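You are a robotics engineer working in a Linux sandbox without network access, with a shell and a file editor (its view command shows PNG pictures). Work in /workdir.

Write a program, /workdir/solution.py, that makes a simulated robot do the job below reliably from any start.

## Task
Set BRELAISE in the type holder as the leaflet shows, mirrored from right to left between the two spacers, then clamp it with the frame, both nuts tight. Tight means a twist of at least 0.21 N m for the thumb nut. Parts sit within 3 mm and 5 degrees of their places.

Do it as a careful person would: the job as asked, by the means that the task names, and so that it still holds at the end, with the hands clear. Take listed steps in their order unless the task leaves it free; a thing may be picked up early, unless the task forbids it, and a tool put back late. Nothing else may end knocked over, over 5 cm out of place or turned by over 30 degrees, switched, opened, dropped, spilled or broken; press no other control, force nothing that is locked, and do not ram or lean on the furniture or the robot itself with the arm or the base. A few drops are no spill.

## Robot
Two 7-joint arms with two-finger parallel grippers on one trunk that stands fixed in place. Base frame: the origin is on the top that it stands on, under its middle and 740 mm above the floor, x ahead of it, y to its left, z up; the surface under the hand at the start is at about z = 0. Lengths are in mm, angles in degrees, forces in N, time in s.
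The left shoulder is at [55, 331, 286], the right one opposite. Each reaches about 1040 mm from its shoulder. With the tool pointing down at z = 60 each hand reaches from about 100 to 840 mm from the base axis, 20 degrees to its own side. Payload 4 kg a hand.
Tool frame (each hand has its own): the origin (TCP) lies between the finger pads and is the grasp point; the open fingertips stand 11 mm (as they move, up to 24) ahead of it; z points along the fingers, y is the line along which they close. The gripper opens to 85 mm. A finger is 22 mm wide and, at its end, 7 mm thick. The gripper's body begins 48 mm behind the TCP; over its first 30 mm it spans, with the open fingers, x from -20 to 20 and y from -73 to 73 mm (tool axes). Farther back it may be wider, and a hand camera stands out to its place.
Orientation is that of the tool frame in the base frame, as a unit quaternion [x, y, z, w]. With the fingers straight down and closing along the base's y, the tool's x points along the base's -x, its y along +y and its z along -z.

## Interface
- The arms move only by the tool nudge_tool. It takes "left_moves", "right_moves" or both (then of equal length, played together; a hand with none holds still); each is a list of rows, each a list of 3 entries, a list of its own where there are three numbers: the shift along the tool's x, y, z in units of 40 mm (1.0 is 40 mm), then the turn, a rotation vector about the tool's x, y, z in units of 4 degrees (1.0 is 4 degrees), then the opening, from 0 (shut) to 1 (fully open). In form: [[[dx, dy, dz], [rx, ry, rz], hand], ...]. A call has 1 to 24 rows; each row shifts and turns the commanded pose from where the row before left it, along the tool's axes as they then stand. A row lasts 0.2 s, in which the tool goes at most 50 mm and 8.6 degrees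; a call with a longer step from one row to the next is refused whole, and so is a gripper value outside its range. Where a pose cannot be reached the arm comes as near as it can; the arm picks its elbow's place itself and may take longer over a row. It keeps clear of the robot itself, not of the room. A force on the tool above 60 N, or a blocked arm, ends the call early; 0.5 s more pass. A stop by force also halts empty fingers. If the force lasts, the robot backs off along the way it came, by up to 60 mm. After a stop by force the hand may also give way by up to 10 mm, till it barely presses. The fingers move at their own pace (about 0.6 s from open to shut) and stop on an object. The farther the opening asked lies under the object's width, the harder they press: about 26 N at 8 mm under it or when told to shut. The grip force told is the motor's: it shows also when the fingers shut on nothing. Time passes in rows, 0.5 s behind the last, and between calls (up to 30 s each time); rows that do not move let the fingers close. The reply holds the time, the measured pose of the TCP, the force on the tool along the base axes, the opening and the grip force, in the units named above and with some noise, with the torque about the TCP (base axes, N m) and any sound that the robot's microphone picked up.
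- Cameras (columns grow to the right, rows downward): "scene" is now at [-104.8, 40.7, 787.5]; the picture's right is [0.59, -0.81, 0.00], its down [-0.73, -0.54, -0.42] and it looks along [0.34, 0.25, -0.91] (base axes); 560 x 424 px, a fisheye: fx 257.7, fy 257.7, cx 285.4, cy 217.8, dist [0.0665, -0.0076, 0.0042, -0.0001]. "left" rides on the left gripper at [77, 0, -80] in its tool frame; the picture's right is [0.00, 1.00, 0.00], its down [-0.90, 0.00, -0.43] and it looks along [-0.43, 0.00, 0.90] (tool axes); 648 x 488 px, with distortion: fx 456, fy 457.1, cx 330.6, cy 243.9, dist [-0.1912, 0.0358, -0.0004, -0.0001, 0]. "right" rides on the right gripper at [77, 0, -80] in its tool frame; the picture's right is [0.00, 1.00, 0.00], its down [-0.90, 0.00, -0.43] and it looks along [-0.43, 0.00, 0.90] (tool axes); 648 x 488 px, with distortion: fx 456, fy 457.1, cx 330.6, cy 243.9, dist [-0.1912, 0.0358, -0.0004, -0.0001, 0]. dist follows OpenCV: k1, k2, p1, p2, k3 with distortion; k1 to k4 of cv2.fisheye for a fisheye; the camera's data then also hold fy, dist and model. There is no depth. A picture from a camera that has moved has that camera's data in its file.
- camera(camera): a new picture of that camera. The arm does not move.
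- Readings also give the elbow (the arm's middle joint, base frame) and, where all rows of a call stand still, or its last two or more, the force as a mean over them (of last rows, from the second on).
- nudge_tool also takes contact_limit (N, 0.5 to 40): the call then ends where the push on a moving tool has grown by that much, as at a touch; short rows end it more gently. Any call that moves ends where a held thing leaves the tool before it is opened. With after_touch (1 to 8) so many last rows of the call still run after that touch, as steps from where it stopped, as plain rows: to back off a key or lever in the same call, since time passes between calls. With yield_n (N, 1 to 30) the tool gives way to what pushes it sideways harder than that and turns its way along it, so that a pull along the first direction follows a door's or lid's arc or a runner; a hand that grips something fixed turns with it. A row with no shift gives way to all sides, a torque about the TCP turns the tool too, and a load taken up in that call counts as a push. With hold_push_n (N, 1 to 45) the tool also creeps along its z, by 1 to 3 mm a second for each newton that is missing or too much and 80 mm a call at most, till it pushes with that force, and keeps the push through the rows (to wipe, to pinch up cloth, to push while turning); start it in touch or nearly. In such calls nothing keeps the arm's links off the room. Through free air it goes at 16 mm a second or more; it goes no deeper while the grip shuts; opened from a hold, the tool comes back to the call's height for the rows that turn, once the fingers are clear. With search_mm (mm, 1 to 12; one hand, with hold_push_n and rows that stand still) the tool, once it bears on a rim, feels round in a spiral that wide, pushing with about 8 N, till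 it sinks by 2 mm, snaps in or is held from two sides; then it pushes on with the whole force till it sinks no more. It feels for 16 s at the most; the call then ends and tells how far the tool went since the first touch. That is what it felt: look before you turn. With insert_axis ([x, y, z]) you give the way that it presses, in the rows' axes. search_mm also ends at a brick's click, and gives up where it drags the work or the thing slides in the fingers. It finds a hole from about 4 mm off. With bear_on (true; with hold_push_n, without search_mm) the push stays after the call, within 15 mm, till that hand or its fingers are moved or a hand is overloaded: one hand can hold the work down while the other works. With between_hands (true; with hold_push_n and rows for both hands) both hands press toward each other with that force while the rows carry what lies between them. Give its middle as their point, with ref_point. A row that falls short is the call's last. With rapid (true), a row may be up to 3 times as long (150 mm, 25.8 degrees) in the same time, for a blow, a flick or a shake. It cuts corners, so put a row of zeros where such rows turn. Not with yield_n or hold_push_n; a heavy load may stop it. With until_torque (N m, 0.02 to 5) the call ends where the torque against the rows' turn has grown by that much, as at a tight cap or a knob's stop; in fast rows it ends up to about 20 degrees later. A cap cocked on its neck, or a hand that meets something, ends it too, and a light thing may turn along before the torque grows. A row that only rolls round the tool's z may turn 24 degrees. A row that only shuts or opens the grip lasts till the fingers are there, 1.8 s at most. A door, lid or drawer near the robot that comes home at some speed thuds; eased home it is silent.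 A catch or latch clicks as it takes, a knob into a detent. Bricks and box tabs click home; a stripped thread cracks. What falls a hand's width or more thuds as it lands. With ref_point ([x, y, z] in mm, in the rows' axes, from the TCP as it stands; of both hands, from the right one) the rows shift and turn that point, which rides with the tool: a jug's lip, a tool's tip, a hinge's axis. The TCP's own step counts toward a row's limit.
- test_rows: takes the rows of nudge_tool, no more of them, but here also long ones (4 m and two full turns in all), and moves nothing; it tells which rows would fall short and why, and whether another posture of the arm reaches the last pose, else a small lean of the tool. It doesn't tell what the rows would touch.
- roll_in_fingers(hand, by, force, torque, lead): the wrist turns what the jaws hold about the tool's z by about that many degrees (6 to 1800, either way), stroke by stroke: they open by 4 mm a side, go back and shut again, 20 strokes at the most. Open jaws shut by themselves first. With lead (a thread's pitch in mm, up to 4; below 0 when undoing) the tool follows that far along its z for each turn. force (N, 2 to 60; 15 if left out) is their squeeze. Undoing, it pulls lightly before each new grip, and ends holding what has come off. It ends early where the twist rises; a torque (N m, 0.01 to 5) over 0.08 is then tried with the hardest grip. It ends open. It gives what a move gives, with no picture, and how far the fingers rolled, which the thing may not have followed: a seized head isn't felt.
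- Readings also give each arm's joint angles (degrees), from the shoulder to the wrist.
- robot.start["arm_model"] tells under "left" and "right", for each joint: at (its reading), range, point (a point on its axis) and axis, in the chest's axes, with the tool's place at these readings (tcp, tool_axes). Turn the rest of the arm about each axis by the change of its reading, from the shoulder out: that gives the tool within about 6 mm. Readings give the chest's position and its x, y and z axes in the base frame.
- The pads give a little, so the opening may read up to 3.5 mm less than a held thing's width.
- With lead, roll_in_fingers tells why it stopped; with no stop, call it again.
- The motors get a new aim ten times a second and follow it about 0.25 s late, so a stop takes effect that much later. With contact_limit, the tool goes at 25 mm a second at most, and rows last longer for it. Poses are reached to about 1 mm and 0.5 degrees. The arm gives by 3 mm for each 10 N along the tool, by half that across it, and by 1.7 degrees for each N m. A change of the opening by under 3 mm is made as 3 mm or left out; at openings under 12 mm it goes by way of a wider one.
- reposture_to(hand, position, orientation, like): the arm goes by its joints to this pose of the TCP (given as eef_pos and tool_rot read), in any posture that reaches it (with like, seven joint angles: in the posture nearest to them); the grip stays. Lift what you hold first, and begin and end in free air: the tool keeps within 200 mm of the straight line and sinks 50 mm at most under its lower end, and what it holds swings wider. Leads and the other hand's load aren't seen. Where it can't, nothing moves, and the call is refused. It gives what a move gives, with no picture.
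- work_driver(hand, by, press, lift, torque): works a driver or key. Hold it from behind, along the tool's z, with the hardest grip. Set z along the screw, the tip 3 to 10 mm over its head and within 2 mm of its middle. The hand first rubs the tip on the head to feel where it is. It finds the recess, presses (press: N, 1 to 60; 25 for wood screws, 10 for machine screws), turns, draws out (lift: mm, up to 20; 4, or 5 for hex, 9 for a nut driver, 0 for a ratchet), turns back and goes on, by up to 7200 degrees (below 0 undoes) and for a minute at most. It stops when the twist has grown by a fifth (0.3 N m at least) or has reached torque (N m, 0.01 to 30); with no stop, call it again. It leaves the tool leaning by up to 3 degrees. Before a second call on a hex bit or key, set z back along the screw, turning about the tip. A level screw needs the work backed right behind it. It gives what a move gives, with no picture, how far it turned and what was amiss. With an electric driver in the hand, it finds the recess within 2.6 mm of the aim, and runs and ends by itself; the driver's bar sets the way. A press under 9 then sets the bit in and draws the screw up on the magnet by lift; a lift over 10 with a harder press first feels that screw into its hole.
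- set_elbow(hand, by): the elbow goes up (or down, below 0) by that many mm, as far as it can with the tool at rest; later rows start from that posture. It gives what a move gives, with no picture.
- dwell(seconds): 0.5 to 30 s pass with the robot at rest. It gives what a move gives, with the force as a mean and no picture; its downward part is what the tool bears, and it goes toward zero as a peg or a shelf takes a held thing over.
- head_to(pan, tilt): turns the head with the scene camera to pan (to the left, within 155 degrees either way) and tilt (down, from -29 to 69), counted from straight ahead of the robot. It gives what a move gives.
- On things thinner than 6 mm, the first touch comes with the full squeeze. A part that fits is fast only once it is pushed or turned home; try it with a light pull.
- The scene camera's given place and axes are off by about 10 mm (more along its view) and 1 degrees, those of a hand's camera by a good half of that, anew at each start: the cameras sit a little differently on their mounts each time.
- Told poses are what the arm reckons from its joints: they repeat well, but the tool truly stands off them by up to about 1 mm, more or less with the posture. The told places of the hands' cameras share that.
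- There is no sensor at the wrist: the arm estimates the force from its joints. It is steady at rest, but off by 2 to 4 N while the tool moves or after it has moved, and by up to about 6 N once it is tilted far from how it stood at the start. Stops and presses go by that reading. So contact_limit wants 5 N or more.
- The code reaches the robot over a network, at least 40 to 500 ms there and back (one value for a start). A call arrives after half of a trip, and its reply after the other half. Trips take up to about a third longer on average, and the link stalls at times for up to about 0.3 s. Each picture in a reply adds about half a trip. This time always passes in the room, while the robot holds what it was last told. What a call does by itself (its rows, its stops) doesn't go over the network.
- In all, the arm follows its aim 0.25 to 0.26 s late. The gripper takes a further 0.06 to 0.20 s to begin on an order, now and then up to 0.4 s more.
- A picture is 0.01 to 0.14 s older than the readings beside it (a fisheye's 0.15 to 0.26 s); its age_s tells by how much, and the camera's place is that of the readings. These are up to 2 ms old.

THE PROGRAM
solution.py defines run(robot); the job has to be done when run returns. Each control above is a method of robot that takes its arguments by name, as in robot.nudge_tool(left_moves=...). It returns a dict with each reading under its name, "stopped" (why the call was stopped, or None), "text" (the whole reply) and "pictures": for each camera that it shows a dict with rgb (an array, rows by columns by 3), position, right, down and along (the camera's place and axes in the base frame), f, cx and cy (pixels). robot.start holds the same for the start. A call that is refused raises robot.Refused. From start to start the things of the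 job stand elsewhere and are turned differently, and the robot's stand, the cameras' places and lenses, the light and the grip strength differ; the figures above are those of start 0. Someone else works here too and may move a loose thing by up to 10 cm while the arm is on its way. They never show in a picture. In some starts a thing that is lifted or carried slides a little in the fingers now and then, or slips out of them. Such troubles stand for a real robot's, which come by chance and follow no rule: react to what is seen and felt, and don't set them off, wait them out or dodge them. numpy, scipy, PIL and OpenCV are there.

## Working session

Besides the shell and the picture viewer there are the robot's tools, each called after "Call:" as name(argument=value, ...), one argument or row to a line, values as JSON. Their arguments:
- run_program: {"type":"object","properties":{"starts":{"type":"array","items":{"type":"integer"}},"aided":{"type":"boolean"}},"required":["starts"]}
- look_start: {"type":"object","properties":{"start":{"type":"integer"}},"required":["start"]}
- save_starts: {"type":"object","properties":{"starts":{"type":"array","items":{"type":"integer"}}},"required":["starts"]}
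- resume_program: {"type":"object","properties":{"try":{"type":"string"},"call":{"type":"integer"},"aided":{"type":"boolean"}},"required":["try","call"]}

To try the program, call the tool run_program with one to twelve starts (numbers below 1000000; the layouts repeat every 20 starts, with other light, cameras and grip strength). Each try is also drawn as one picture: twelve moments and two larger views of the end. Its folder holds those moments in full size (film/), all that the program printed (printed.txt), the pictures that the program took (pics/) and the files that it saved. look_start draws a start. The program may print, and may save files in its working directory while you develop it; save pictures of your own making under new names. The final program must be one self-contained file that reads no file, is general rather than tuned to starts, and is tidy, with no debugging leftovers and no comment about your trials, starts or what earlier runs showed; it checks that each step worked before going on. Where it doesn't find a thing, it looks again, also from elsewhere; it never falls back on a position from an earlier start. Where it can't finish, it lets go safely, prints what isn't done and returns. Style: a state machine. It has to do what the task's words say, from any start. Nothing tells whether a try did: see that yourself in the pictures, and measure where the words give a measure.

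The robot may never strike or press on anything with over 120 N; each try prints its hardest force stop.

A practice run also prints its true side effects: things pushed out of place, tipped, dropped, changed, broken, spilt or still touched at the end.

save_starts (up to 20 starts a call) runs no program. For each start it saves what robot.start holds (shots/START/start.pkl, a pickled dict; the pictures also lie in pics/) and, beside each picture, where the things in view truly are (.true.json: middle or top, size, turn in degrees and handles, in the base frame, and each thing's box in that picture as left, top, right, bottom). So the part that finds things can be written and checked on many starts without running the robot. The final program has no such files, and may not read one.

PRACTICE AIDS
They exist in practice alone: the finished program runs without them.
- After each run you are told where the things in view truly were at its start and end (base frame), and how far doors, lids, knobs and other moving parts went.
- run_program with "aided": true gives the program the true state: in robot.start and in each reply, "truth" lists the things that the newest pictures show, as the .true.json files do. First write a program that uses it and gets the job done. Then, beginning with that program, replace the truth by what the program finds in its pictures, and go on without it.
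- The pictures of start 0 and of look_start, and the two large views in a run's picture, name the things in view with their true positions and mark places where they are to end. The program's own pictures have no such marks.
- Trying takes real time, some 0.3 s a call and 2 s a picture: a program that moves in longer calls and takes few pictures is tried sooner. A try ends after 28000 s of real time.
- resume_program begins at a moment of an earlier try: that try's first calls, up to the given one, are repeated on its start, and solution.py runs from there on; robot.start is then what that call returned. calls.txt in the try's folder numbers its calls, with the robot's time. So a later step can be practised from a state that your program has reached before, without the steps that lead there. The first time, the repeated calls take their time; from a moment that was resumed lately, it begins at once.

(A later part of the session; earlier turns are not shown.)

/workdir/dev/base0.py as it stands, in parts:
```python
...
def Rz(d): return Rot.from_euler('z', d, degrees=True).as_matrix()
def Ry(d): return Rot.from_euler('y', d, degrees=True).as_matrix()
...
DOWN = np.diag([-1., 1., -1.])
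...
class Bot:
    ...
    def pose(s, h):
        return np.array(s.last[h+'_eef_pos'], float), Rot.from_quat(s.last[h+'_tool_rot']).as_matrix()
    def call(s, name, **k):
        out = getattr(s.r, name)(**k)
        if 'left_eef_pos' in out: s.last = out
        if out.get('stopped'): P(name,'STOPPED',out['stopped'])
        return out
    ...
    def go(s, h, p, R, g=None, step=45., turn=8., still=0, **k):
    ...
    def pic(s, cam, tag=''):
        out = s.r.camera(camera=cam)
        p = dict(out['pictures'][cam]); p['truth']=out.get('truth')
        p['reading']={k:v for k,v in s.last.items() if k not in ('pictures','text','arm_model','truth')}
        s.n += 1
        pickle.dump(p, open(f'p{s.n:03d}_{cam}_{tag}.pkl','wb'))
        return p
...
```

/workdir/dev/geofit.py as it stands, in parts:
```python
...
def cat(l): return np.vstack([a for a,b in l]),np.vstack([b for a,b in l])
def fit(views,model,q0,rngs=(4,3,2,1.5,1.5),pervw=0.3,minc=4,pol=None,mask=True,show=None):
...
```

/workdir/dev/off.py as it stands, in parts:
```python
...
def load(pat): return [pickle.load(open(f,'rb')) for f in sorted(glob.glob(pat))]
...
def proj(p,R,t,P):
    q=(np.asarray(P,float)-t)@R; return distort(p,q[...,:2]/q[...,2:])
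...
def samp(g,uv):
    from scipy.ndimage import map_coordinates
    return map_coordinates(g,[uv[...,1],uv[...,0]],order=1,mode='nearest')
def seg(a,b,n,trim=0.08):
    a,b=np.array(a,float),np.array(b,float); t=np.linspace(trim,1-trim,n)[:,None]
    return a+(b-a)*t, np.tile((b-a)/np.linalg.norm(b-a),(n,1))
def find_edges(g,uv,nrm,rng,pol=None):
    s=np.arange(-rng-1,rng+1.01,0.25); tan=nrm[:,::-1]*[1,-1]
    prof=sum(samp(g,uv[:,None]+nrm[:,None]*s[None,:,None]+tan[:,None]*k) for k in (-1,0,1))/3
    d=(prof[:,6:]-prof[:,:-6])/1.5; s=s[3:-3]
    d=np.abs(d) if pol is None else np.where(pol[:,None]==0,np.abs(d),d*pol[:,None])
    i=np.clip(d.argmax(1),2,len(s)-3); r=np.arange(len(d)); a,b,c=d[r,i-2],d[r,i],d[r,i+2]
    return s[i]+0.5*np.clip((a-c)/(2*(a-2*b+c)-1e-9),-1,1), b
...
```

View /tmp/a.png

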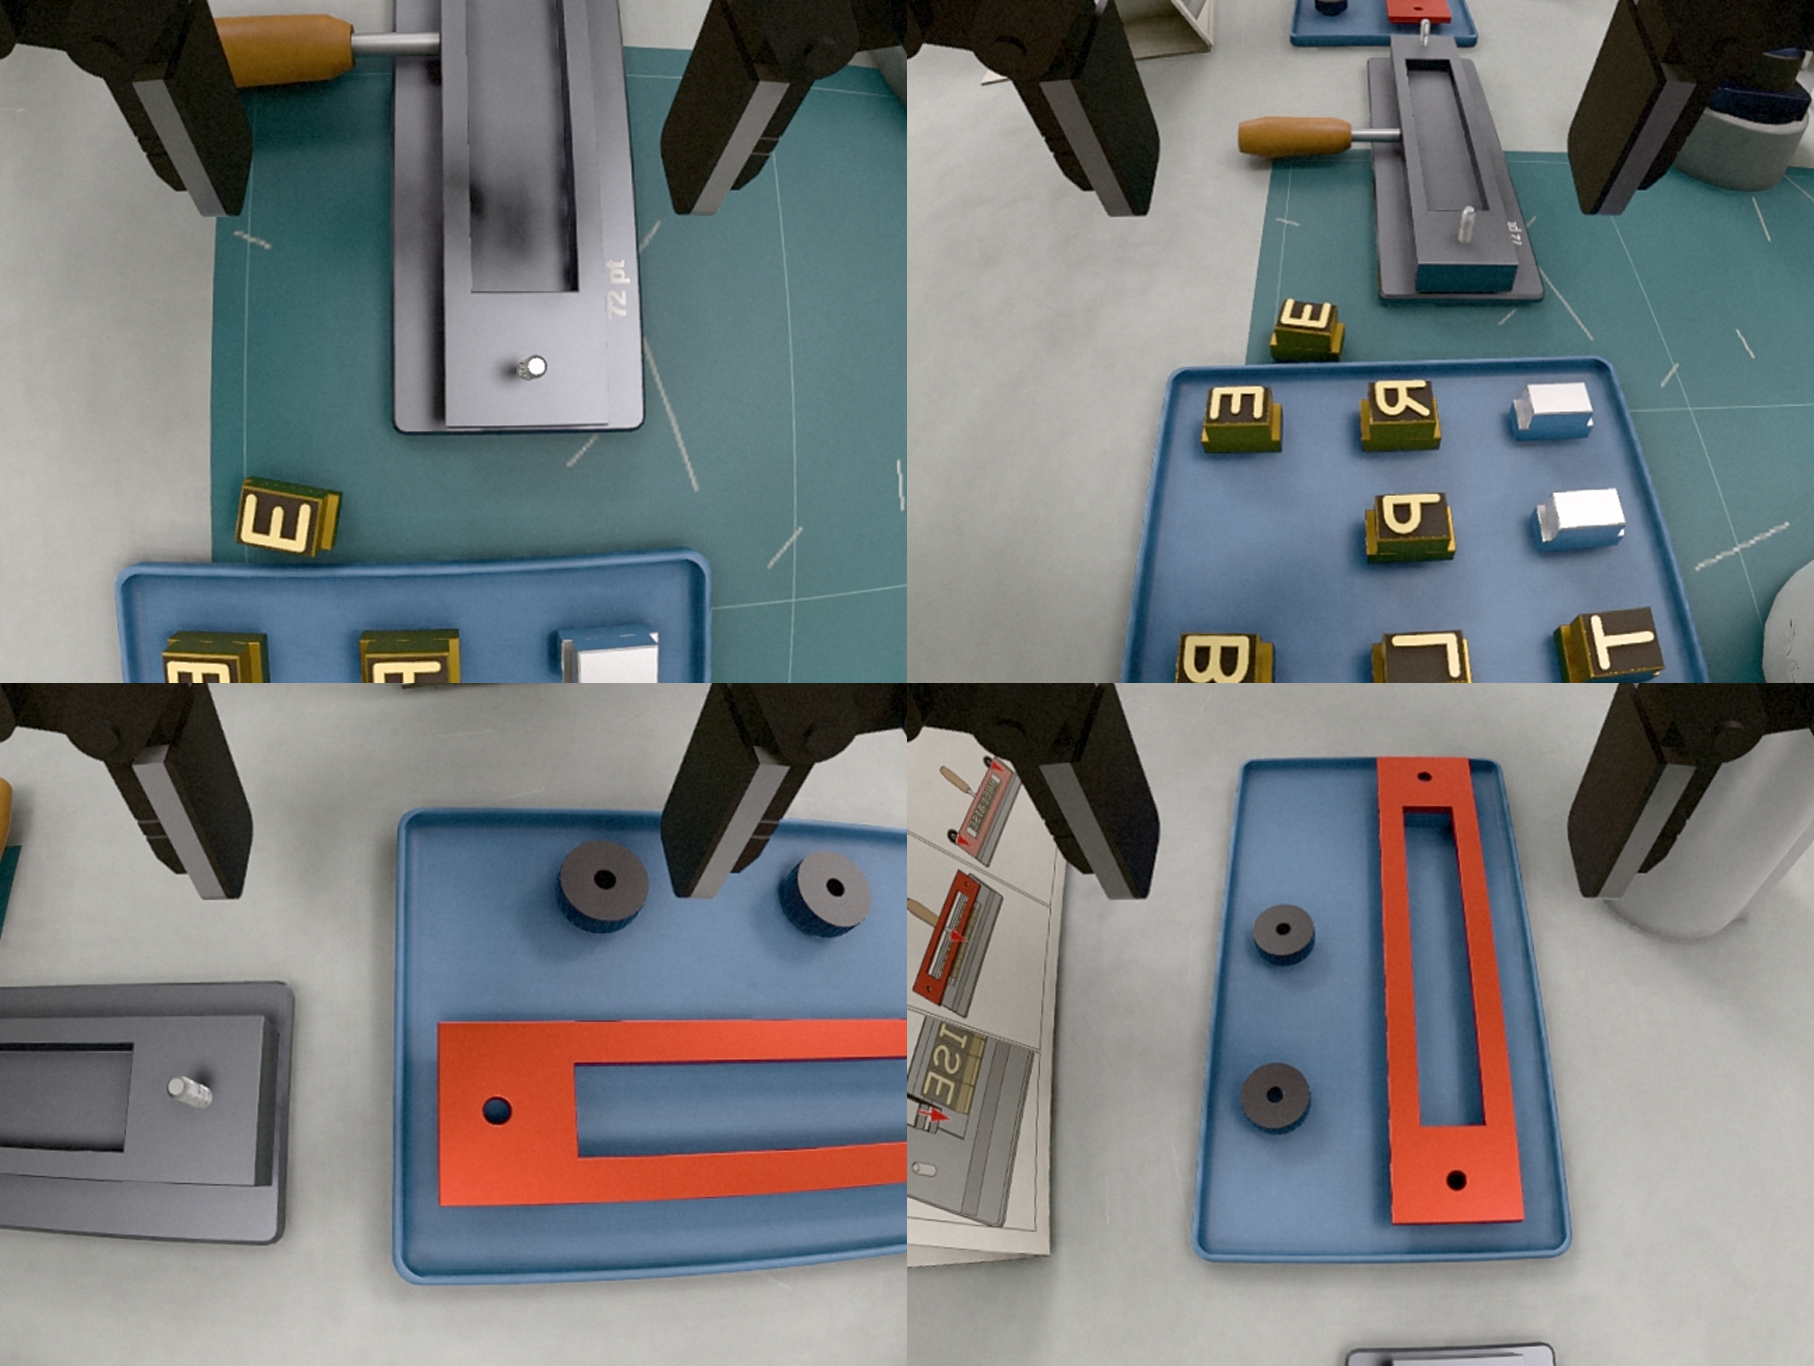

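```bash
cd /workdir; cat > /tmp/f.py <<'E'
import sys; sys.path.insert(0,'/workdir/dev')
from geofit import *
X=pickle.load(open('/tmp/x3.pkl','rb'))
a=np.radians(25.47); Rn=np.array([[0,1,0],[-np.cos(a),0,-np.sin(a)],[-np.sin(a),0,np.cos(a)]]).T; tn=np.array([77,0,-80.])
def pad(w,tip,hx,sil,r,toe,th):
    L=[];pol=[]
    for s in (1,-1):
        parts=[seg((-hx,0,-34),(-hx,0,-r),20,0.02),seg((-hx+r,0,0),(hx-r,0,0),14,0.02),seg((hx,sil,-35),(hx,sil,-r),20,0.02),seg((hx,th,-6),(hx,th,-r),3,0.02),seg((hx-r*0.25,0.5,-r*0.34),(hx-r*0.25,th-0.5,-r*0.34),8,0.05)]
        P,T=cat(parts); P[:,1]+=w/2+toe*P[:,2]/37.5; P[:,2]+=tip; P[:,1]*=s; T[:,1]*=s; L.append((P,T))
    return cat(L)
outs=[]
for h in ('left','right'):
    ps=load(f'/workdir/runs/005_start3/p*_{h}_fing*.pkl'); x=X[h]
    R=Rn@Rot.from_rotvec(x[:3]).as_matrix(); t=tn+Rn@x[3:]
    print(h,t.round(2))
    for i,p in enumerate(ps):
        w=p['reading'][h+'_gripper_width']
        tip0=np.interp(w,[0,17,30,51,85],[24.5,24.3,23.5,20.8,11])
        def m(q):
            P,T=pad(q[0],q[1],11,q[4],2,q[5],7.5); return P+[q[2],q[3],0],T
        q,o=fit([(p,R,t)],m,[w,tip0,0,0,1.15,0],rngs=(5,3,2,1.5,1.5),pervw=0.001,mask=False,show=[0],minc=3)
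        print(w,q.round(2))
        if i in (0,3): outs.append(o[0][900:,100:1000])
cv2.imwrite('/tmp/a.png',np.vstack([np.hstack(outs[:2]),np.hstack(outs[2:])])[:,:,::-1])
E
python3 /tmp/f.py; grep -o '"letter r block[^}]*}' shots/3/pics/000_scene.true.json; grep -oh '"name": "[a-z ]*tray[^}]*}' shots/{1,8}/pics/000_scene.true.json | cut -c1-160
```

```text
left [ 82.27   1.47 -79.8 ]
n 126 mad 0.068 d [0. 0. 0.] 85.3 [93.   19.02 -7.82 -0.07  2.61 -0.03]
n 133 mad 0.088 d [0. 0. 0.] 51.3 [55.09 27.86 -6.31 -0.06  2.07 -0.06]
n 133 mad 0.07 d [0. 0. 0.] 38.4 [41.46 30.73 -6.84 -0.07  1.99 -0.02]
n 133 mad 0.075 d [0. 0. 0.] 29.2 [32.04 32.57 -7.47 -0.08  1.93  0.01]
n 133 mad 0.092 d [0. 0. 0.] 23.1 [25.66 33.61 -7.93 -0.09  1.89  0.01]
n 133 mad 0.113 d [0. 0. 0.] 17.3 [19.31 34.99 -8.68 -0.11  1.84  0.03]
n 3 mad 0.0 d [0. 0. 0.] 0.0 [  -0.03 -119.47  101.01    2.25   -0.16   -0.11]
n 133 mad 0.086 d [0. 0. 0.] 29.9 [32.58 32.31 -7.32 -0.09  1.93 -0.  ]
n 126 mad 0.064 d [0. 0. 0.] 85.3 [92.7  18.93 -7.68 -0.07  2.59 -0.04]
right [ 82.82   3.13 -88.03]
n 133 mad 0.111 d [0. 0. 0.] 85.3 [91.96 19.1  -7.3  -0.32  2.58 -0.02]
n 133 mad 0.101 d [0. 0. 0.] 51.3 [54.56 27.95 -5.99 -0.28  2.09 -0.03]
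n 133 mad 0.087 d [0. 0. 0.] 38.4 [41.02 30.91 -6.55 -0.3   2.01 -0.01]
n 133 mad 0.13 d [0. 0. 0.] 30.3 [32.7  32.7  -7.17 -0.32  1.98  0.01]
n 133 mad 0.147 d [0. 0. 0.] 24.5 [26.38 33.75 -7.62 -0.34  1.93  0.02]
n 133 mad 0.142 d [0. 0. 0.] 17.3 [18.88 34.83 -8.11 -0.36  1.88  0.01]
n 133 mad 0.318 d [0. 0. 0.] 0.0 [ -0.09  56.68 -22.71  -1.1    1.    -0.11]
n 133 mad 0.124 d [0. 0. 0.] 29.9 [32.37 32.7  -7.16 -0.32  1.97  0.01]
n 133 mad 0.11 d [0. 0. 0.] 85.3 [91.92 19.07 -7.28 -0.32  2.58 -0.02]
"letter r block", "centre": [229.0, 221.0, 16.0], "size": [19.0, 30.0, 23.0], "yaw": -89.0, "tilt": 0, "foot_top_z": [4.0, 27.0], "box": [272, 265, 281, 277]}
"name": "type clamp tray", "centre": [270.0, -467.0, 8.0], "size": [270.0, 150.0, 16.0], "yaw": -90.0, "tilt": 0, "foot_top_z": [0.0, 16.0], "box": [242, 210, 2
"name": "brass type tray", "centre": [240.0, 185.0, 6.0], "size": [200.0, 190.0, 11.0], "yaw": -90.0, "tilt": 0, "foot_top_z": [0.0, 11.0], "box": [153, 303, 22
```

View /tmp/a.png

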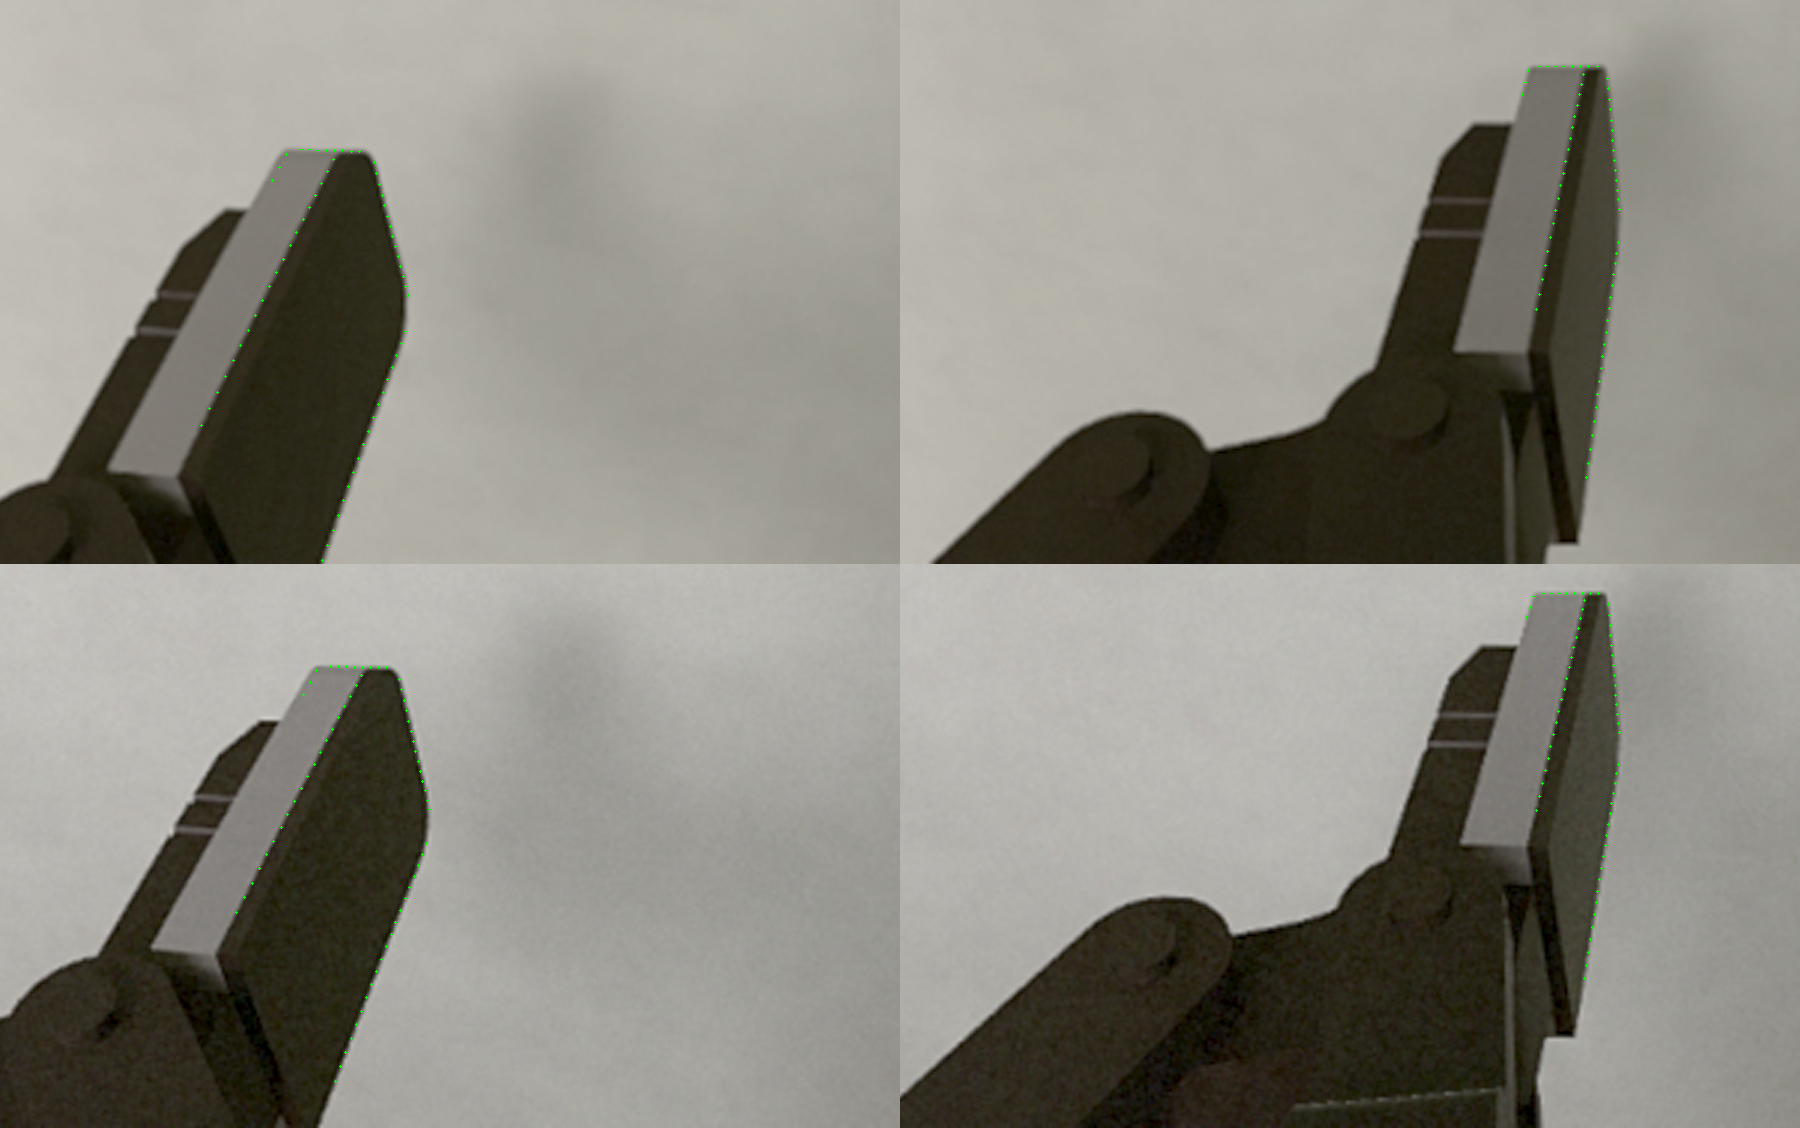

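```bash
cd /workdir; cat > /tmp/f.py <<'E'
import sys; sys.path.insert(0,'/workdir/dev')
from geofit import *
X=pickle.load(open('/tmp/x3.pkl','rb'))
a=np.radians(25.47); Rn=np.array([[0,1,0],[-np.cos(a),0,-np.sin(a)],[-np.sin(a),0,np.cos(a)]]).T; tn=np.array([77,0,-80.])
def pad(w,tip,hx,sil,r,toe,th):
    L=[];pol=[]
    c=hx-r+r*0.79; zz=-r+r*0.61
    for s in (1,-1):
        parts=[seg((-hx,0,-34),(-hx,0,-4),20,0.02),seg((-hx+3,0,0),(hx-3,0,0),14,0.02),seg((hx,sil,-35),(hx,sil,-3),20,0.02),seg((hx,th,-6),(hx,th,-3),3,0.02),seg((c,0.5,zz),(c,th-1,zz),8,0.05),seg((hx,sil+0.7,-37.5),(hx,th-1,-37.5),5)]
        P,T=cat(parts); P[:,1]+=w/2+toe*P[:,2]/37.5; P[:,2]+=tip; P[:,1]*=s; T[:,1]*=s; L.append((P,T))
    return cat(L)
for h in ('left','right'):
    ps=load(f'/workdir/runs/005_start3/p*_{h}_fing*.pkl'); x=X[h]
    R=Rn@Rot.from_rotvec(x[:3]).as_matrix(); t=tn+Rn@x[3:]
    print(h,t.round(2))
    for i,p in enumerate(ps):
        w=p['reading'][h+'_gripper_width']
        if w<5: continue
        tip0=np.interp(w,[0,17,30,51,85],[24.5,24.3,23.5,20.8,11])
        def m(q):
            P,T=pad(q[0],q[1],q[2],q[4],q[6],q[5],q[7]); return P+[0,q[3],0],T
        q=fit([(p,R,t)],m,[w,tip0,11,0,1.6,0,2,7.5],rngs=(4,3,2,1.5,1.5),pervw=0.001,mask=False,minc=3)
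        print(w,'w tip hx y sil toe r th',q.round(2))
E
python3 /tmp/f.py
```

```text
left [ 82.27   1.47 -79.8 ]
n 133 mad 0.06 d [0. 0. 0.] 85.3 w tip hx y sil toe r th [85.76 11.36 10.96  0.07  1.4  -0.04  5.01  6.45]
n 143 mad 0.062 d [0. 0. 0.] 51.3 w tip hx y sil toe r th [51.65 21.28 10.99  0.05  1.4  -0.03  5.11  6.42]
n 143 mad 0.056 d [0. 0. 0.] 38.4 w tip hx y sil toe r th [38.63 23.2  11.01  0.05  1.41 -0.03  5.01  6.44]
n 143 mad 0.061 d [0. 0. 0.] 29.2 w tip hx y sil toe r th [29.63 24.09 11.05  0.05  1.41 -0.02  5.09  6.42]
n 143 mad 0.071 d [0. 0. 0.] 23.1 w tip hx y sil toe r th [23.62 24.48 11.06  0.05  1.4  -0.02  5.17  6.43]
n 143 mad 0.078 d [0. 0. 0.] 17.3 w tip hx y sil toe r th [17.62 24.54 11.26  0.05  1.36 -0.04  5.26  6.37]
n 143 mad 0.054 d [0. 0. 0.] 29.9 w tip hx y sil toe r th [30.19 24.06 11.03  0.04  1.41 -0.02  5.1   6.44]
n 133 mad 0.068 d [0. 0. 0.] 85.3 w tip hx y sil toe r th [85.61 11.41 10.96  0.07  1.39 -0.04  4.98  6.44]
right [ 82.82   3.13 -88.03]
n 142 mad 0.053 d [0. 0. 0.] 85.3 w tip hx y sil toe r th [85.29 11.42 10.95 -0.04  1.47 -0.    5.05  6.48]
n 143 mad 0.05 d [0. 0. 0.] 51.3 w tip hx y sil toe r th [51.33 21.25 11.01 -0.05  1.45 -0.    5.13  6.45]
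n 143 mad 0.057 d [0. 0. 0.] 38.4 w tip hx y sil toe r th [38.35 23.22 11.02 -0.04  1.46 -0.01  5.1   6.47]
n 143 mad 0.063 d [0. 0. 0.] 30.3 w tip hx y sil toe r th [30.36 24.04 11.   -0.05  1.47 -0.01  5.12  6.45]
n 143 mad 0.059 d [0. 0. 0.] 24.5 w tip hx y sil toe r th [24.37 24.38 11.07 -0.05  1.46 -0.02  5.24  6.45]
n 142 mad 0.072 d [0. 0. 0.] 17.3 w tip hx y sil toe r th [17.36 24.69 11.05 -0.04  1.46 -0.04  5.21  6.49]
n 143 mad 0.072 d [0. 0. 0.] 29.9 w tip hx y sil toe r th [30.05 24.05 11.01 -0.05  1.47 -0.01  5.11  6.47]
n 142 mad 0.057 d [0. 0. 0.] 85.3 w tip hx y sil toe r th [85.29 11.42 10.96 -0.04  1.46 -0.01  5.09  6.46]
```

```bash
cd /workdir; cat > /tmp/f2.py <<'E'
import sys; sys.path.insert(0,'/workdir/dev')
from geofit import *
X=pickle.load(open('/tmp/x3.pkl','rb'))
a=np.radians(25.47); Rn=np.array([[0,1,0],[-np.cos(a),0,-np.sin(a)],[-np.sin(a),0,np.cos(a)]]).T; tn=np.array([77,0,-80.])
def tipz(w): return 24.7-57.15+np.sqrt(57.15**2-(w/2-6)**2)
def pad(w,sil=1.43,hx=11,r=5.05):
    L=[];tip=tipz(w)
    ang=np.arctan2(82-7,80+tip-3); c=hx-r+r*np.cos(ang); zz=-r+r*np.sin(ang)
    for s in (1,-1):
        parts=[seg((-hx,0,-34),(-hx,0,-r),24,0.02),seg((-hx+r,0,0),(hx-r,0,0),14,0.02),seg((hx,sil,-35),(hx,sil,-r),24,0.02),seg((c,0.5,zz),(c,5.5,zz),8,0.05),seg((hx,sil+0.7,-37.5),(hx,5.5,-37.5),5)]
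        P,T=cat(parts); P[:,1]+=w/2; P[:,2]+=tip; P[:,1]*=s; T[:,1]*=s; L.append((P,T))
    return cat(L)
for gam in (0.5,1.0,1.5,2.2):
  for h in ('left','right'):
    ps=load(f'/workdir/runs/005_start3/p*_{h}_fing*.pkl')
    for sel in ([0,2],[8,1,3]):
        x=np.r_[X[h],0]; sub=[ps[i] for i in sel]
        G=[cv2.GaussianBlur((p['rgb'].astype(np.float32).mean(2)/255)**gam*255,(0,0),0.6) for p in sub]
        for rng in (3,2,1.5):
            obs=[]
            def cam(x): return Rn@Rot.from_rotvec(x[:3]).as_matrix(),tn+Rn@x[3:6]
            for p,g in zip(sub,G):
                P,T=pad(p['reading'][h+'_gripper_width']); uv=proj(p,*cam(x),P); tv=proj(p,*cam(x),P+0.1*T)-uv; tv/=np.linalg.norm(tv,axis=1)[:,None]; n=tv[:,::-1]*[1,-1]
                s,c=find_edges(g,uv,n,rng); ok=(c>2)&(uv[:,1]<484); sg=np.sign(samp(g,uv+2*n)-samp(g,uv-2*n))
                obs.append((p,P[ok],(uv+n*s[:,None])[ok],n[ok],sg[ok]))
            f=lambda x:np.concatenate([((proj(p,*cam(x),P)-o)*n).sum(1)+x[6]*sg for p,P,o,n,sg in obs])
            for it in range(4):
                r=f(x); J=np.stack([(f(x+1e-5*e)-r)/1e-5 for e in np.eye(7)],1); w=1/(1+(r/0.3)**2)
                x=x-np.linalg.solve(J.T@(J*w[:,None]),J.T@(w*r))
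        d=x[:6]-X[h]; print(gam,h,sel,np.degrees(d[:3]).round(3),d[3:].round(2),'bias',x[6].round(2),'mad',np.median(abs(r)).round(3))
E
python3 /tmp/f2.py
```

```text
0.5 left [0, 2] [0.105 0.012 0.034] [-0.06  0.39  0.45] bias -0.17 mad 0.1
0.5 left [8, 1, 3] [0.081 0.043 0.032] [-0.12  0.36  0.29] bias -0.3 mad 0.19
0.5 right [0, 2] [ 0.014 -0.028 -0.007] [0.1  0.03 0.01] bias 0.05 mad 0.072
0.5 right [8, 1, 3] [ 0.024 -0.025 -0.016] [0.08 0.07 0.04] bias 0.02 mad 0.091
1.0 left [0, 2] [ 0.12  -0.012  0.044] [-0.01  0.41  0.45] bias 0.03 mad 0.084
1.0 left [8, 1, 3] [0.089 0.009 0.046] [-0.05  0.36  0.3 ] bias -0.1 mad 0.227
1.0 right [0, 2] [ 0.015 -0.049 -0.003] [0.14 0.03 0.01] bias 0.18 mad 0.064
1.0 right [8, 1, 3] [ 0.025 -0.035 -0.013] [0.1  0.06 0.05] bias 0.15 mad 0.111
1.5 left [0, 2] [ 0.131 -0.024  0.049] [0.01 0.42 0.45] bias 0.2 mad 0.092
1.5 left [8, 1, 3] [0.087 0.012 0.037] [-0.07  0.36  0.31] bias 0.06 mad 0.264
1.5 right [0, 2] [ 0.022 -0.064 -0.   ] [0.17 0.04 0.02] bias 0.29 mad 0.064
1.5 right [8, 1, 3] [ 0.028 -0.043 -0.011] [0.12 0.06 0.06] bias 0.26 mad 0.119
2.2 left [0, 2] [ 0.132 -0.023  0.047] [0.   0.41 0.46] bias 0.37 mad 0.096
2.2 left [8, 1, 3] [0.08  0.013 0.028] [-0.08  0.34  0.33] bias 0.23 mad 0.28
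2.2 right [0, 2] [ 0.031 -0.076  0.001] [0.2  0.05 0.02] bias 0.4 mad 0.074
2.2 right [8, 1, 3] [ 0.028 -0.049 -0.012] [0.13 0.06 0.07] bias 0.37 mad 0.138
```

```bash
cd /workdir
cat > dev/kin0.py <<'E'
def rot(axis, a):
    a=np.radians(np.asarray(a,float)); c,s=np.cos(a),np.sin(a); R=np.zeros(a.shape+(3,3)); i,j=(axis+1)%3,(axis+2)%3
    R[...,axis,axis]=1; R[...,i,i]=c; R[...,j,j]=c; R[...,i,j]=-s; R[...,j,i]=s; return R
class Kin:
    def __init__(s,start,h):
        m=start['arm_model'][h]; pt=np.array(m['point'])+start['chest position']; ax=np.array(m['axis']); tcp=np.array(m['tcp'])+start['chest position']
        s.S=np.array([pt[0,0],pt[0,1],pt[1,2]]); s.L1=abs((pt[3]-pt[1])@ax[2]); s.L2=abs((pt[5]-pt[3])@ax[4]); s.L3=abs((tcp-pt[5])@ax[6])
        s.sign=np.ones(7); s.sign[[0,2,4,6]]=np.sign([ax[0,2],ax[2]@(pt[3]-pt[1]),ax[4]@(pt[5]-pt[3]),ax[6]@(tcp-pt[5])])
    def fk(s,q):
        a=np.asarray(q)*s.sign
        A=rot(2,a[...,0])@rot(1,a[...,1]); E=s.S+s.L1*A[...,2]
        B=A@rot(2,a[...,2])@rot(1,a[...,3]); W=E+s.L2*B[...,2]
        C=B@rot(2,a[...,4])@rot(1,a[...,5])@rot(2,a[...,6]+180)
        return E,W,W+s.L3*C[...,2],C
    def ik(s,p,R,a3):
        w=p-s.L3*R[...,2]-s.S; d2=(w*w).sum(-1)
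        a4=np.arccos(np.clip((d2-s.L1**2-s.L2**2)/(2*s.L1*s.L2),-1,1)); t=np.radians(a3)
        vx,vy,vz=s.L2*np.sin(a4)*np.cos(t),s.L2*np.sin(a4)*np.sin(t),s.L1+s.L2*np.cos(a4)
        r=np.sqrt(np.maximum(w[...,0]**2+w[...,1]**2-vy**2,1e-6))
        a1=np.arctan2(w[...,1],w[...,0])-np.arctan2(vy,r); a2=np.arctan2(r,w[...,2])-np.arctan2(vx,vz)
        a1,a2,a4=np.degrees(a1),np.degrees(a2),np.degrees(a4)
        M=np.swapaxes(rot(2,a1)@rot(1,a2)@rot(2,a3+0*a1)@rot(1,a4),-1,-2)@R@rot(2,180)
        a5=np.degrees(np.arctan2(M[...,1,2],M[...,0,2])); a6=np.degrees(np.arccos(np.clip(M[...,2,2],-1,1))); a7=np.degrees(np.arctan2(M[...,2,1],-M[...,2,0]))
        return np.stack([a1,a2,a3+0*a1,a4,a5,a6,a7],-1)*s.sign
E
cat > /tmp/k.py <<'E'
import sys; sys.path.insert(0,'/workdir/dev')
from off import *
exec(open('/workdir/dev/kin0.py').read())
np.set_printoptions(suppress=True,linewidth=170)
d=pickle.load(open('/workdir/shots/3/start.pkl','rb'))
for h in ('left','right'):
    K=Kin(d,h); print(K.S,K.L1,K.L2,K.L3,K.sign)
    for p in load(f'/workdir/runs/005_start3/p*_{h}_ba.pkl')[::4]:
        r=p['reading']; q=np.array(r[h+'_joint angles']); E,W,P,C=K.fk(q); R=Rot.from_quat(r[h+'_tool_rot']).as_matrix()
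        print(q,(P-r[h+'_eef_pos']).round(1),np.degrees(Rot.from_matrix(C.T@R).magnitude()).round(1),(K.ik(np.array(r[h+'_eef_pos']),R,q[2]*K.sign[2])-q).round(1))
E
python3 /tmp/k.py
cat > dev/exp4.py <<'E'
def run(robot):
    b=Bot(robot); K={h:Kin(robot.start,h) for h in ('left','right')}
    def jump(h,p,R,a3=0):
        p=np.array(p,float); q=K[h].ik(p,R,a3); t=b.last['clock']
        try: o=b.call('reposture_to',hand=h,position=list(map(float,p)),orientation=list(map(float,Rot.from_matrix(R).as_quat())),like=list(map(float,q)))
        except robot.Refused as e: P('REFUSED',h,p,q.round(),e); return
        b.cmd[h]=(p,R)
        P('jump',h,p,'err',np.round(b.pose(h)[0]-p,1),'like',q.round(),'dq',(o[h+'_joint angles']-q).round(1),'dt',round(o['clock']-t,1),[l for l in o['text'].split('\n') if not l.startswith(('left_','right_','chest','head','clock','right joints','left joints'))])
        b.go(h,p,R)
    jump('left',[420,260,250],Rz(0)@DOWN)
    b.go('left',[420,260,250],DOWN,g=0.45,still=4)
    # right camera looks along +y at the left hand
    def aim(c,t,up):
        z=np.array(t,float)-c; z/=np.linalg.norm(z); x=np.cross(up,z); x/=np.linalg.norm(x); Rc=np.stack([x,np.cross(z,x),z],1)
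        a=np.radians(25.47); Rn=np.array([[0,1,0],[-np.cos(a),0,-np.sin(a)],[-np.sin(a),0,np.cos(a)]]).T
        R=Rc@Rn.T; return np.array(c)-R@[77,0,-80.],R
    p,R=aim(np.array([400,-60,320.]),[400,260,320],np.array([0,0,1.])); jump('right',p,R); b.pic('right','hand')
    for yaw in (90,-90,135):
        jump('left',[420,260,250],Rz(yaw)@DOWN); b.pic('right','hand')
    jump('left',[420,260,250],Rz(90)@DOWN)
    b.go('left',[420,260,250],Rz(90)@DOWN,g=1,still=4); b.pic('right','hand')
    jump('right',[350,-150,300],DOWN)
    p,R=aim(np.array([400,200,200.]),[0,0,120],np.array([0,0,1.])); jump('left',p,R); b.pic('left','mast')
    jump('left',[300,600,250],Rz(90)@DOWN)
    jump('right',[189,338,80],Rz(180)@DOWN)
    jump('right',[189,338,80],Rz(90)@DOWN)
    jump('right',[189,338,80],Rz(-90)@DOWN)
    jump('right',[189,338,80],Rz(-90)@DOWN,-30)
    jump('right',[189,338,80],Rz(-90)@DOWN,30)
    jump('right',[300,0,150],Rz(90)@DOWN)
    jump('right',[192,-467,100],Rz(90)@Ry(20)@DOWN)
    jump('right',[192,-467,100],Rz(90)@Ry(-20)@DOWN)
E
cat dev/base0.py dev/kin0.py dev/exp4.py > solution.py
```

```text
[ 60.  330.1 285.8] 420.7801500000001 314.30854000000005 309.5000299999999 [-1.  1.  1.  1.  1.  1.  1.]
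[ 115.1   43.4  103.1  119.4  -43.3   77.1 -175.6] [-9.6 15.1  8.4] 0.1 [-3.7  5.6  0.  -1.7 -4.8  3.8  3.5]
[ 126.8   25.1  104.8  131.7  -28.7   59.  -124.7] [-5.5 18.6  5.2] 0.1 [ -8.3  11.7   0.   -1.7 -10.3   7.9  12.3]
[ 92.4  12.3  48.3 121.2 -12.1  51.4 -67.1] [-3.3 10.1  2. ] 0.1 [-0.2  1.8  0.  -1.3 -1.7  0.2  0.9]
[ 125.7   43.1  106.   121.6  -42.5   77.4 -175.2] [-7.4 16.6  8.6] 0.1 [-4.6  6.3  0.  -1.7 -5.1  4.6  4.2]
[ 125.8   43.1  106.   121.7  -42.5   77.3 -175.3] [-7.5 16.5  8.4] 0.1 [-4.6  6.3  0.  -1.7 -5.1  4.6  4.3]
[ 30.6  11.4  37.2 136.8 -15.   44.6 -11.4] [-7.6  3.1  1.6] 0.1 [ 0.4  1.3  0.  -1.  -1.1  0.2  0.4]
[  60.  -329.9  285.8] 420.80191 314.3455 309.50000000000006 [ 1.  1. -1.  1. -1.  1. -1.]
[ 69.1  19.9  -4.3 102.1   1.8  58.  105.9] [ 1.7  0.7 -0. ] 0.1 [ 0.2 -0.1  0.   0.2  0.  -0.  -0.3]
[ 51.3  26.2 -23.3  98.6  11.7  57.6 161.1] [ 2.5  3.3 -2.1] 0.1 [-0.  -0.7  0.   0.6 -0.3 -0.1 -0. ]
[  33.5   78.7 -114.   105.4   77.   117.4  175.2] [ -7.1  15.9 -11.7] 0.0 [-2.9 -2.7  0.   1.5 -3.1 -1.6  0.5]
[ 24.1  51.  -86.9  99.4  51.7  82.   60.2] [ 3.1 13.7 -9.8] 0.1 [-1.9 -3.1  0.   1.6 -2.9 -1.3  1.1]
[ 66.8  66.  -35.4  30.5  33.7 103.2   6.3] [ 0.3  3.2 -6.8] 0.1 [-0.3 -1.   0.   1.1 -0.3 -0.1 -0.3]
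[-30.1  26.2 -91.6 139.3  36.7  47.7 131.5] [16.6  4.1 -5.7] 0.1 [ -5.9 -10.2   0.    1.5 -12.7  -5.5  14.4]
```

Call:
run_program(
  starts=[3],
  aided=true,
)

```text
start 3: the program ran to its end; ended at 118 s after 37 calls; force stops 0; side effects: none; picture: runs/006_start3/film.png
truly, at the start (base frame, mm): type holder middle [234.0, 25.0, 22.0], turned -90.0 degrees; letter b block middle [288.0, 314.0, 16.0], turned -89.0 degrees; letter r block middle [229.0, 221.0, 16.0], turned -89.0 degrees; letter e block middle [267.0, 174.0, 12.0], turned 81.0 degrees; letter l block middle [227.0, 313.0, 16.0], turned -89.0 degrees; letter a block middle [287.0, 360.0, 16.0], turned -89.0 degrees; letter i block middle [226.0, 359.0, 16.0], turned -89.0 degrees; letter s block middle [165.0, 357.0, 16.0], turned -89.0 degrees; letter e block middle [290.0, 222.0, 16.0], turned -89.0 degrees; blank spacer middle [167.0, 265.0, 14.0], turned -89.0 degrees; blank spacer middle [168.0, 219.0, 14.0], turned -89.0 degrees; clamp frame middle [192.0, -267.0, 19.0], turned -90.0 degrees; thumb nut middle [263.0, -197.0, 12.0], turned -90.0 degrees; thumb nut middle [263.0, -277.0, 12.0], turned -90.0 degrees; face cloth middle [246.0, 516.0, 18.0], its own corners [[344.0, 604.0, 16.0], [155.0, 605.0, 7.0], [146.0, 453.0, 7.0], [344.0, 426.0, 11.0]], 39% lying open; face cloth tray middle [245.0, 515.0, 20.0], turned -90.0 degrees
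truly, at the end (base frame, mm): type holder middle [234.0, 25.0, 22.0], turned -90.0 degrees; letter b block middle [288.0, 314.0, 16.0], turned -89.0 degrees; letter r block middle [229.0, 221.0, 16.0], turned -89.0 degrees; letter e block middle [267.0, 174.0, 12.0], turned 81.0 degrees; letter l block middle [227.0, 313.0, 16.0], turned -89.0 degrees; letter a block middle [287.0, 360.0, 16.0], turned -89.0 degrees; letter i block middle [226.0, 359.0, 16.0], turned -89.0 degrees; letter s block middle [165.0, 357.0, 16.0], turned -89.0 degrees; letter e block middle [290.0, 222.0, 16.0], turned -89.0 degrees; blank spacer middle [167.0, 265.0, 14.0], turned -89.0 degrees; blank spacer middle [168.0, 219.0, 14.0], turned -89.0 degrees; clamp frame middle [192.0, -267.0, 19.0], turned -90.0 degrees; thumb nut middle [263.0, -197.0, 12.0], turned -90.0 degrees; thumb nut middle [263.0, -277.0, 12.0], turned -90.0 degrees; type clamp tray middle [220.0, -267.0, 8.0], turned -90.0 degrees; face cloth middle [246.0, 516.0, 18.0], its own corners [[344.0, 604.0, 16.0], [155.0, 605.0, 7.0], [146.0, 453.0, 7.0], [344.0, 426.0, 11.0]], 39% lying open
```

```bash
cd /workdir; cut -c1-330 runs/006_start3/log.txt | grep -v "^   ->" ; grep "^   ->" runs/006_start3/log.txt | cut -c1-70; python3 - <<'E'
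import sys; sys.path.insert(0,'/workdir/dev')
from off import *
ps=load('/workdir/runs/006_start3/p*.pkl')
g=lambda p:(255*(p['rgb'][::-1,::-1,::-1]/255.)**0.7).astype(np.uint8)
cv2.imwrite('/tmp/a.png',np.vstack([np.hstack([g(p) for p in ps[:3]]),np.hstack([g(p) for p in ps[3:6]])]))
E
```

```text
jump left [420. 260. 250.] err [0.3 0.4 0.2] like [ 11.  12.   0. 105.   0.  64. 169.] dq [-1.6 -0.1 -1.4  0.1  0.1 -0.1 -0.1] dt 16.0 []
jump right [400.          45.33780634 355.11333871] err [ 0.5 -0.  -0.3] like [ 16.  16.  -0. 115. -79.  62. -56.] dq [ 1.5  0.1  2.1  0.2 -0.5  0.9  0.5] dt 10.3 []
jump left [420. 260. 250.] err [ 0.   0.2 -0.2] like [ 11.  12.   0. 105.   0.  64.  79.] dq [ 1.3  0.1  1.9 -0.  -0.4  0.1  0.8] dt 5.6 []
jump left [420. 260. 250.] err [-0.1  0.   0. ] like [  11.   12.    0.  105.    0.   64. -101.] dq [ 2.4 -0.3  3.1  0.4 -0.7 -0.4  1.1] dt 10.0 []
jump left [420. 260. 250.] err [-0.3 -0.4  0.3] like [ 11.  12.   0. 105.   0.  64.  34.] dq [-1.6  0.1 -1.9 -0.1  0.6  0.1 -0.6] dt 7.8 []
jump left [420. 260. 250.] err [ 0.2  0.1 -0.1] like [ 11.  12.   0. 105.   0.  64.  79.] dq [-1.4  0.1 -1.5 -0.   0.4 -0.1 -0.3] dt 3.3 []
jump right [ 350. -150.  300.] err [-0.1 -0.5  0.5] like [ 32.   6.  -0. 102.  -0.  72. 148.] dq [-2.3  0.  -2.2 -0.1  0.1  0.1  0.1] dt 11.3 []
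jump left [301.72488749 150.86244375 216.01570562] err [-0.2  0.1 -0.4] like [  8.  37.   0.  99. -28.  93. -23.] dq [-0.  -0.   0.1  0.1  0.1  0.   0.1] dt 5.9 []
jump left [300. 600. 250.] err [-0.1  0.6  0.1] like [-48.  11.   0. 105.   0.  64. 138.] dq [-0.3  0.1 -0.2 -0.2  0.2  0.2 -0.3] dt 9.2 []
jump right [189. 338.  80.] err [ 0.4 -0.4 -0.4] like [ 79.  64.  -0.  42.  -0.  75. -79.] dq [ 0.   0.3  0.7 -0.5 -0.7  0.5  0.8] dt 12.3 []
REFUSED right [189. 338.  80.] [  79.   64.   -0.   42.   -0.   75. -169.] it found no way there; nothing moved
REFUSED right [189. 338.  80.] [79. 64. -0. 42. -0. 75. 11.] it found no way there; nothing moved
REFUSED right [189. 338.  80.] [ 88.  66.  30.  42. -28.  77.  22.] it found no way there; nothing moved
REFUSED right [189. 338.  80.] [ 70.  66. -30.  42.  28.  77.  -0.] it found no way there; nothing moved
jump right [300.   0. 150.] err [ 0.4 -0.2 -0.1] like [  54.   24.   -0.  107.   -0.   48. -144.] dq [ 0.7 -0.1  1.2  0.2 -0.6 -0.2  1. ] dt 4.6 []
REFUSED right [ 192. -467.  100.] [ -13.   10.   -0.  159.   73.   20. -148.] it found no way there; nothing moved
jump right [ 192. -467.  100.] err [ 0.2 -0.4  0.1] like [-61.  21.  -0. 135. -14.  42. -17.] dq [ 0.5 -0.   0.7 -0.  -0.   0.1 -0.1] dt 7.3 []
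   -> left [420.3 260.4 250.1] err [0.3 0.4 0.1] rot err [-0.2 -0.1  0
   -> left [420.3 260.4 250.1] err [0.3 0.4 0.1] rot err [-0.2 -0.1 -0
   -> right [400.4  45.4 354.8] err [ 0.4  0.1 -0.3] rot err [0.2 0.1 
   -> left [420.  260.2 249.9] err [ 0.   0.2 -0.1] rot err [ 0.1  0.2
   -> left [419.8 260.  250. ] err [-0.2  0.   0. ] rot err [-0.1 -0.2
   -> left [419.7 259.5 250.3] err [-0.3 -0.5  0.3] rot err [ 0.1 -0. 
   -> left [420.2 260.1 250. ] err [0.2 0.1 0. ] rot err [ 0.2 -0.   0
   -> left [420.2 260.1 249.9] err [ 0.2  0.1 -0.1] rot err [ 0.2 -0. 
   -> right [ 350.  -150.4  300.3] err [ 0.  -0.4  0.3] rot err [ 0.1 
   -> left [301.6 151.  215.6] err [-0.1  0.1 -0.4] rot err [-0.  0. -
   -> left [299.9 600.4 249.8] err [-0.1  0.4 -0.2] rot err [0.  0.3 0
   -> right [189.5 337.6  79.8] err [ 0.5 -0.4 -0.2] rot err [-0.2  0.
   -> right [300.4  -0.  149.7] err [ 0.4 -0.  -0.3] rot err [-0.  -0.
   -> right [ 192.4 -467.4  100.1] err [ 0.4 -0.4  0.1] rot err [-0.2 
```

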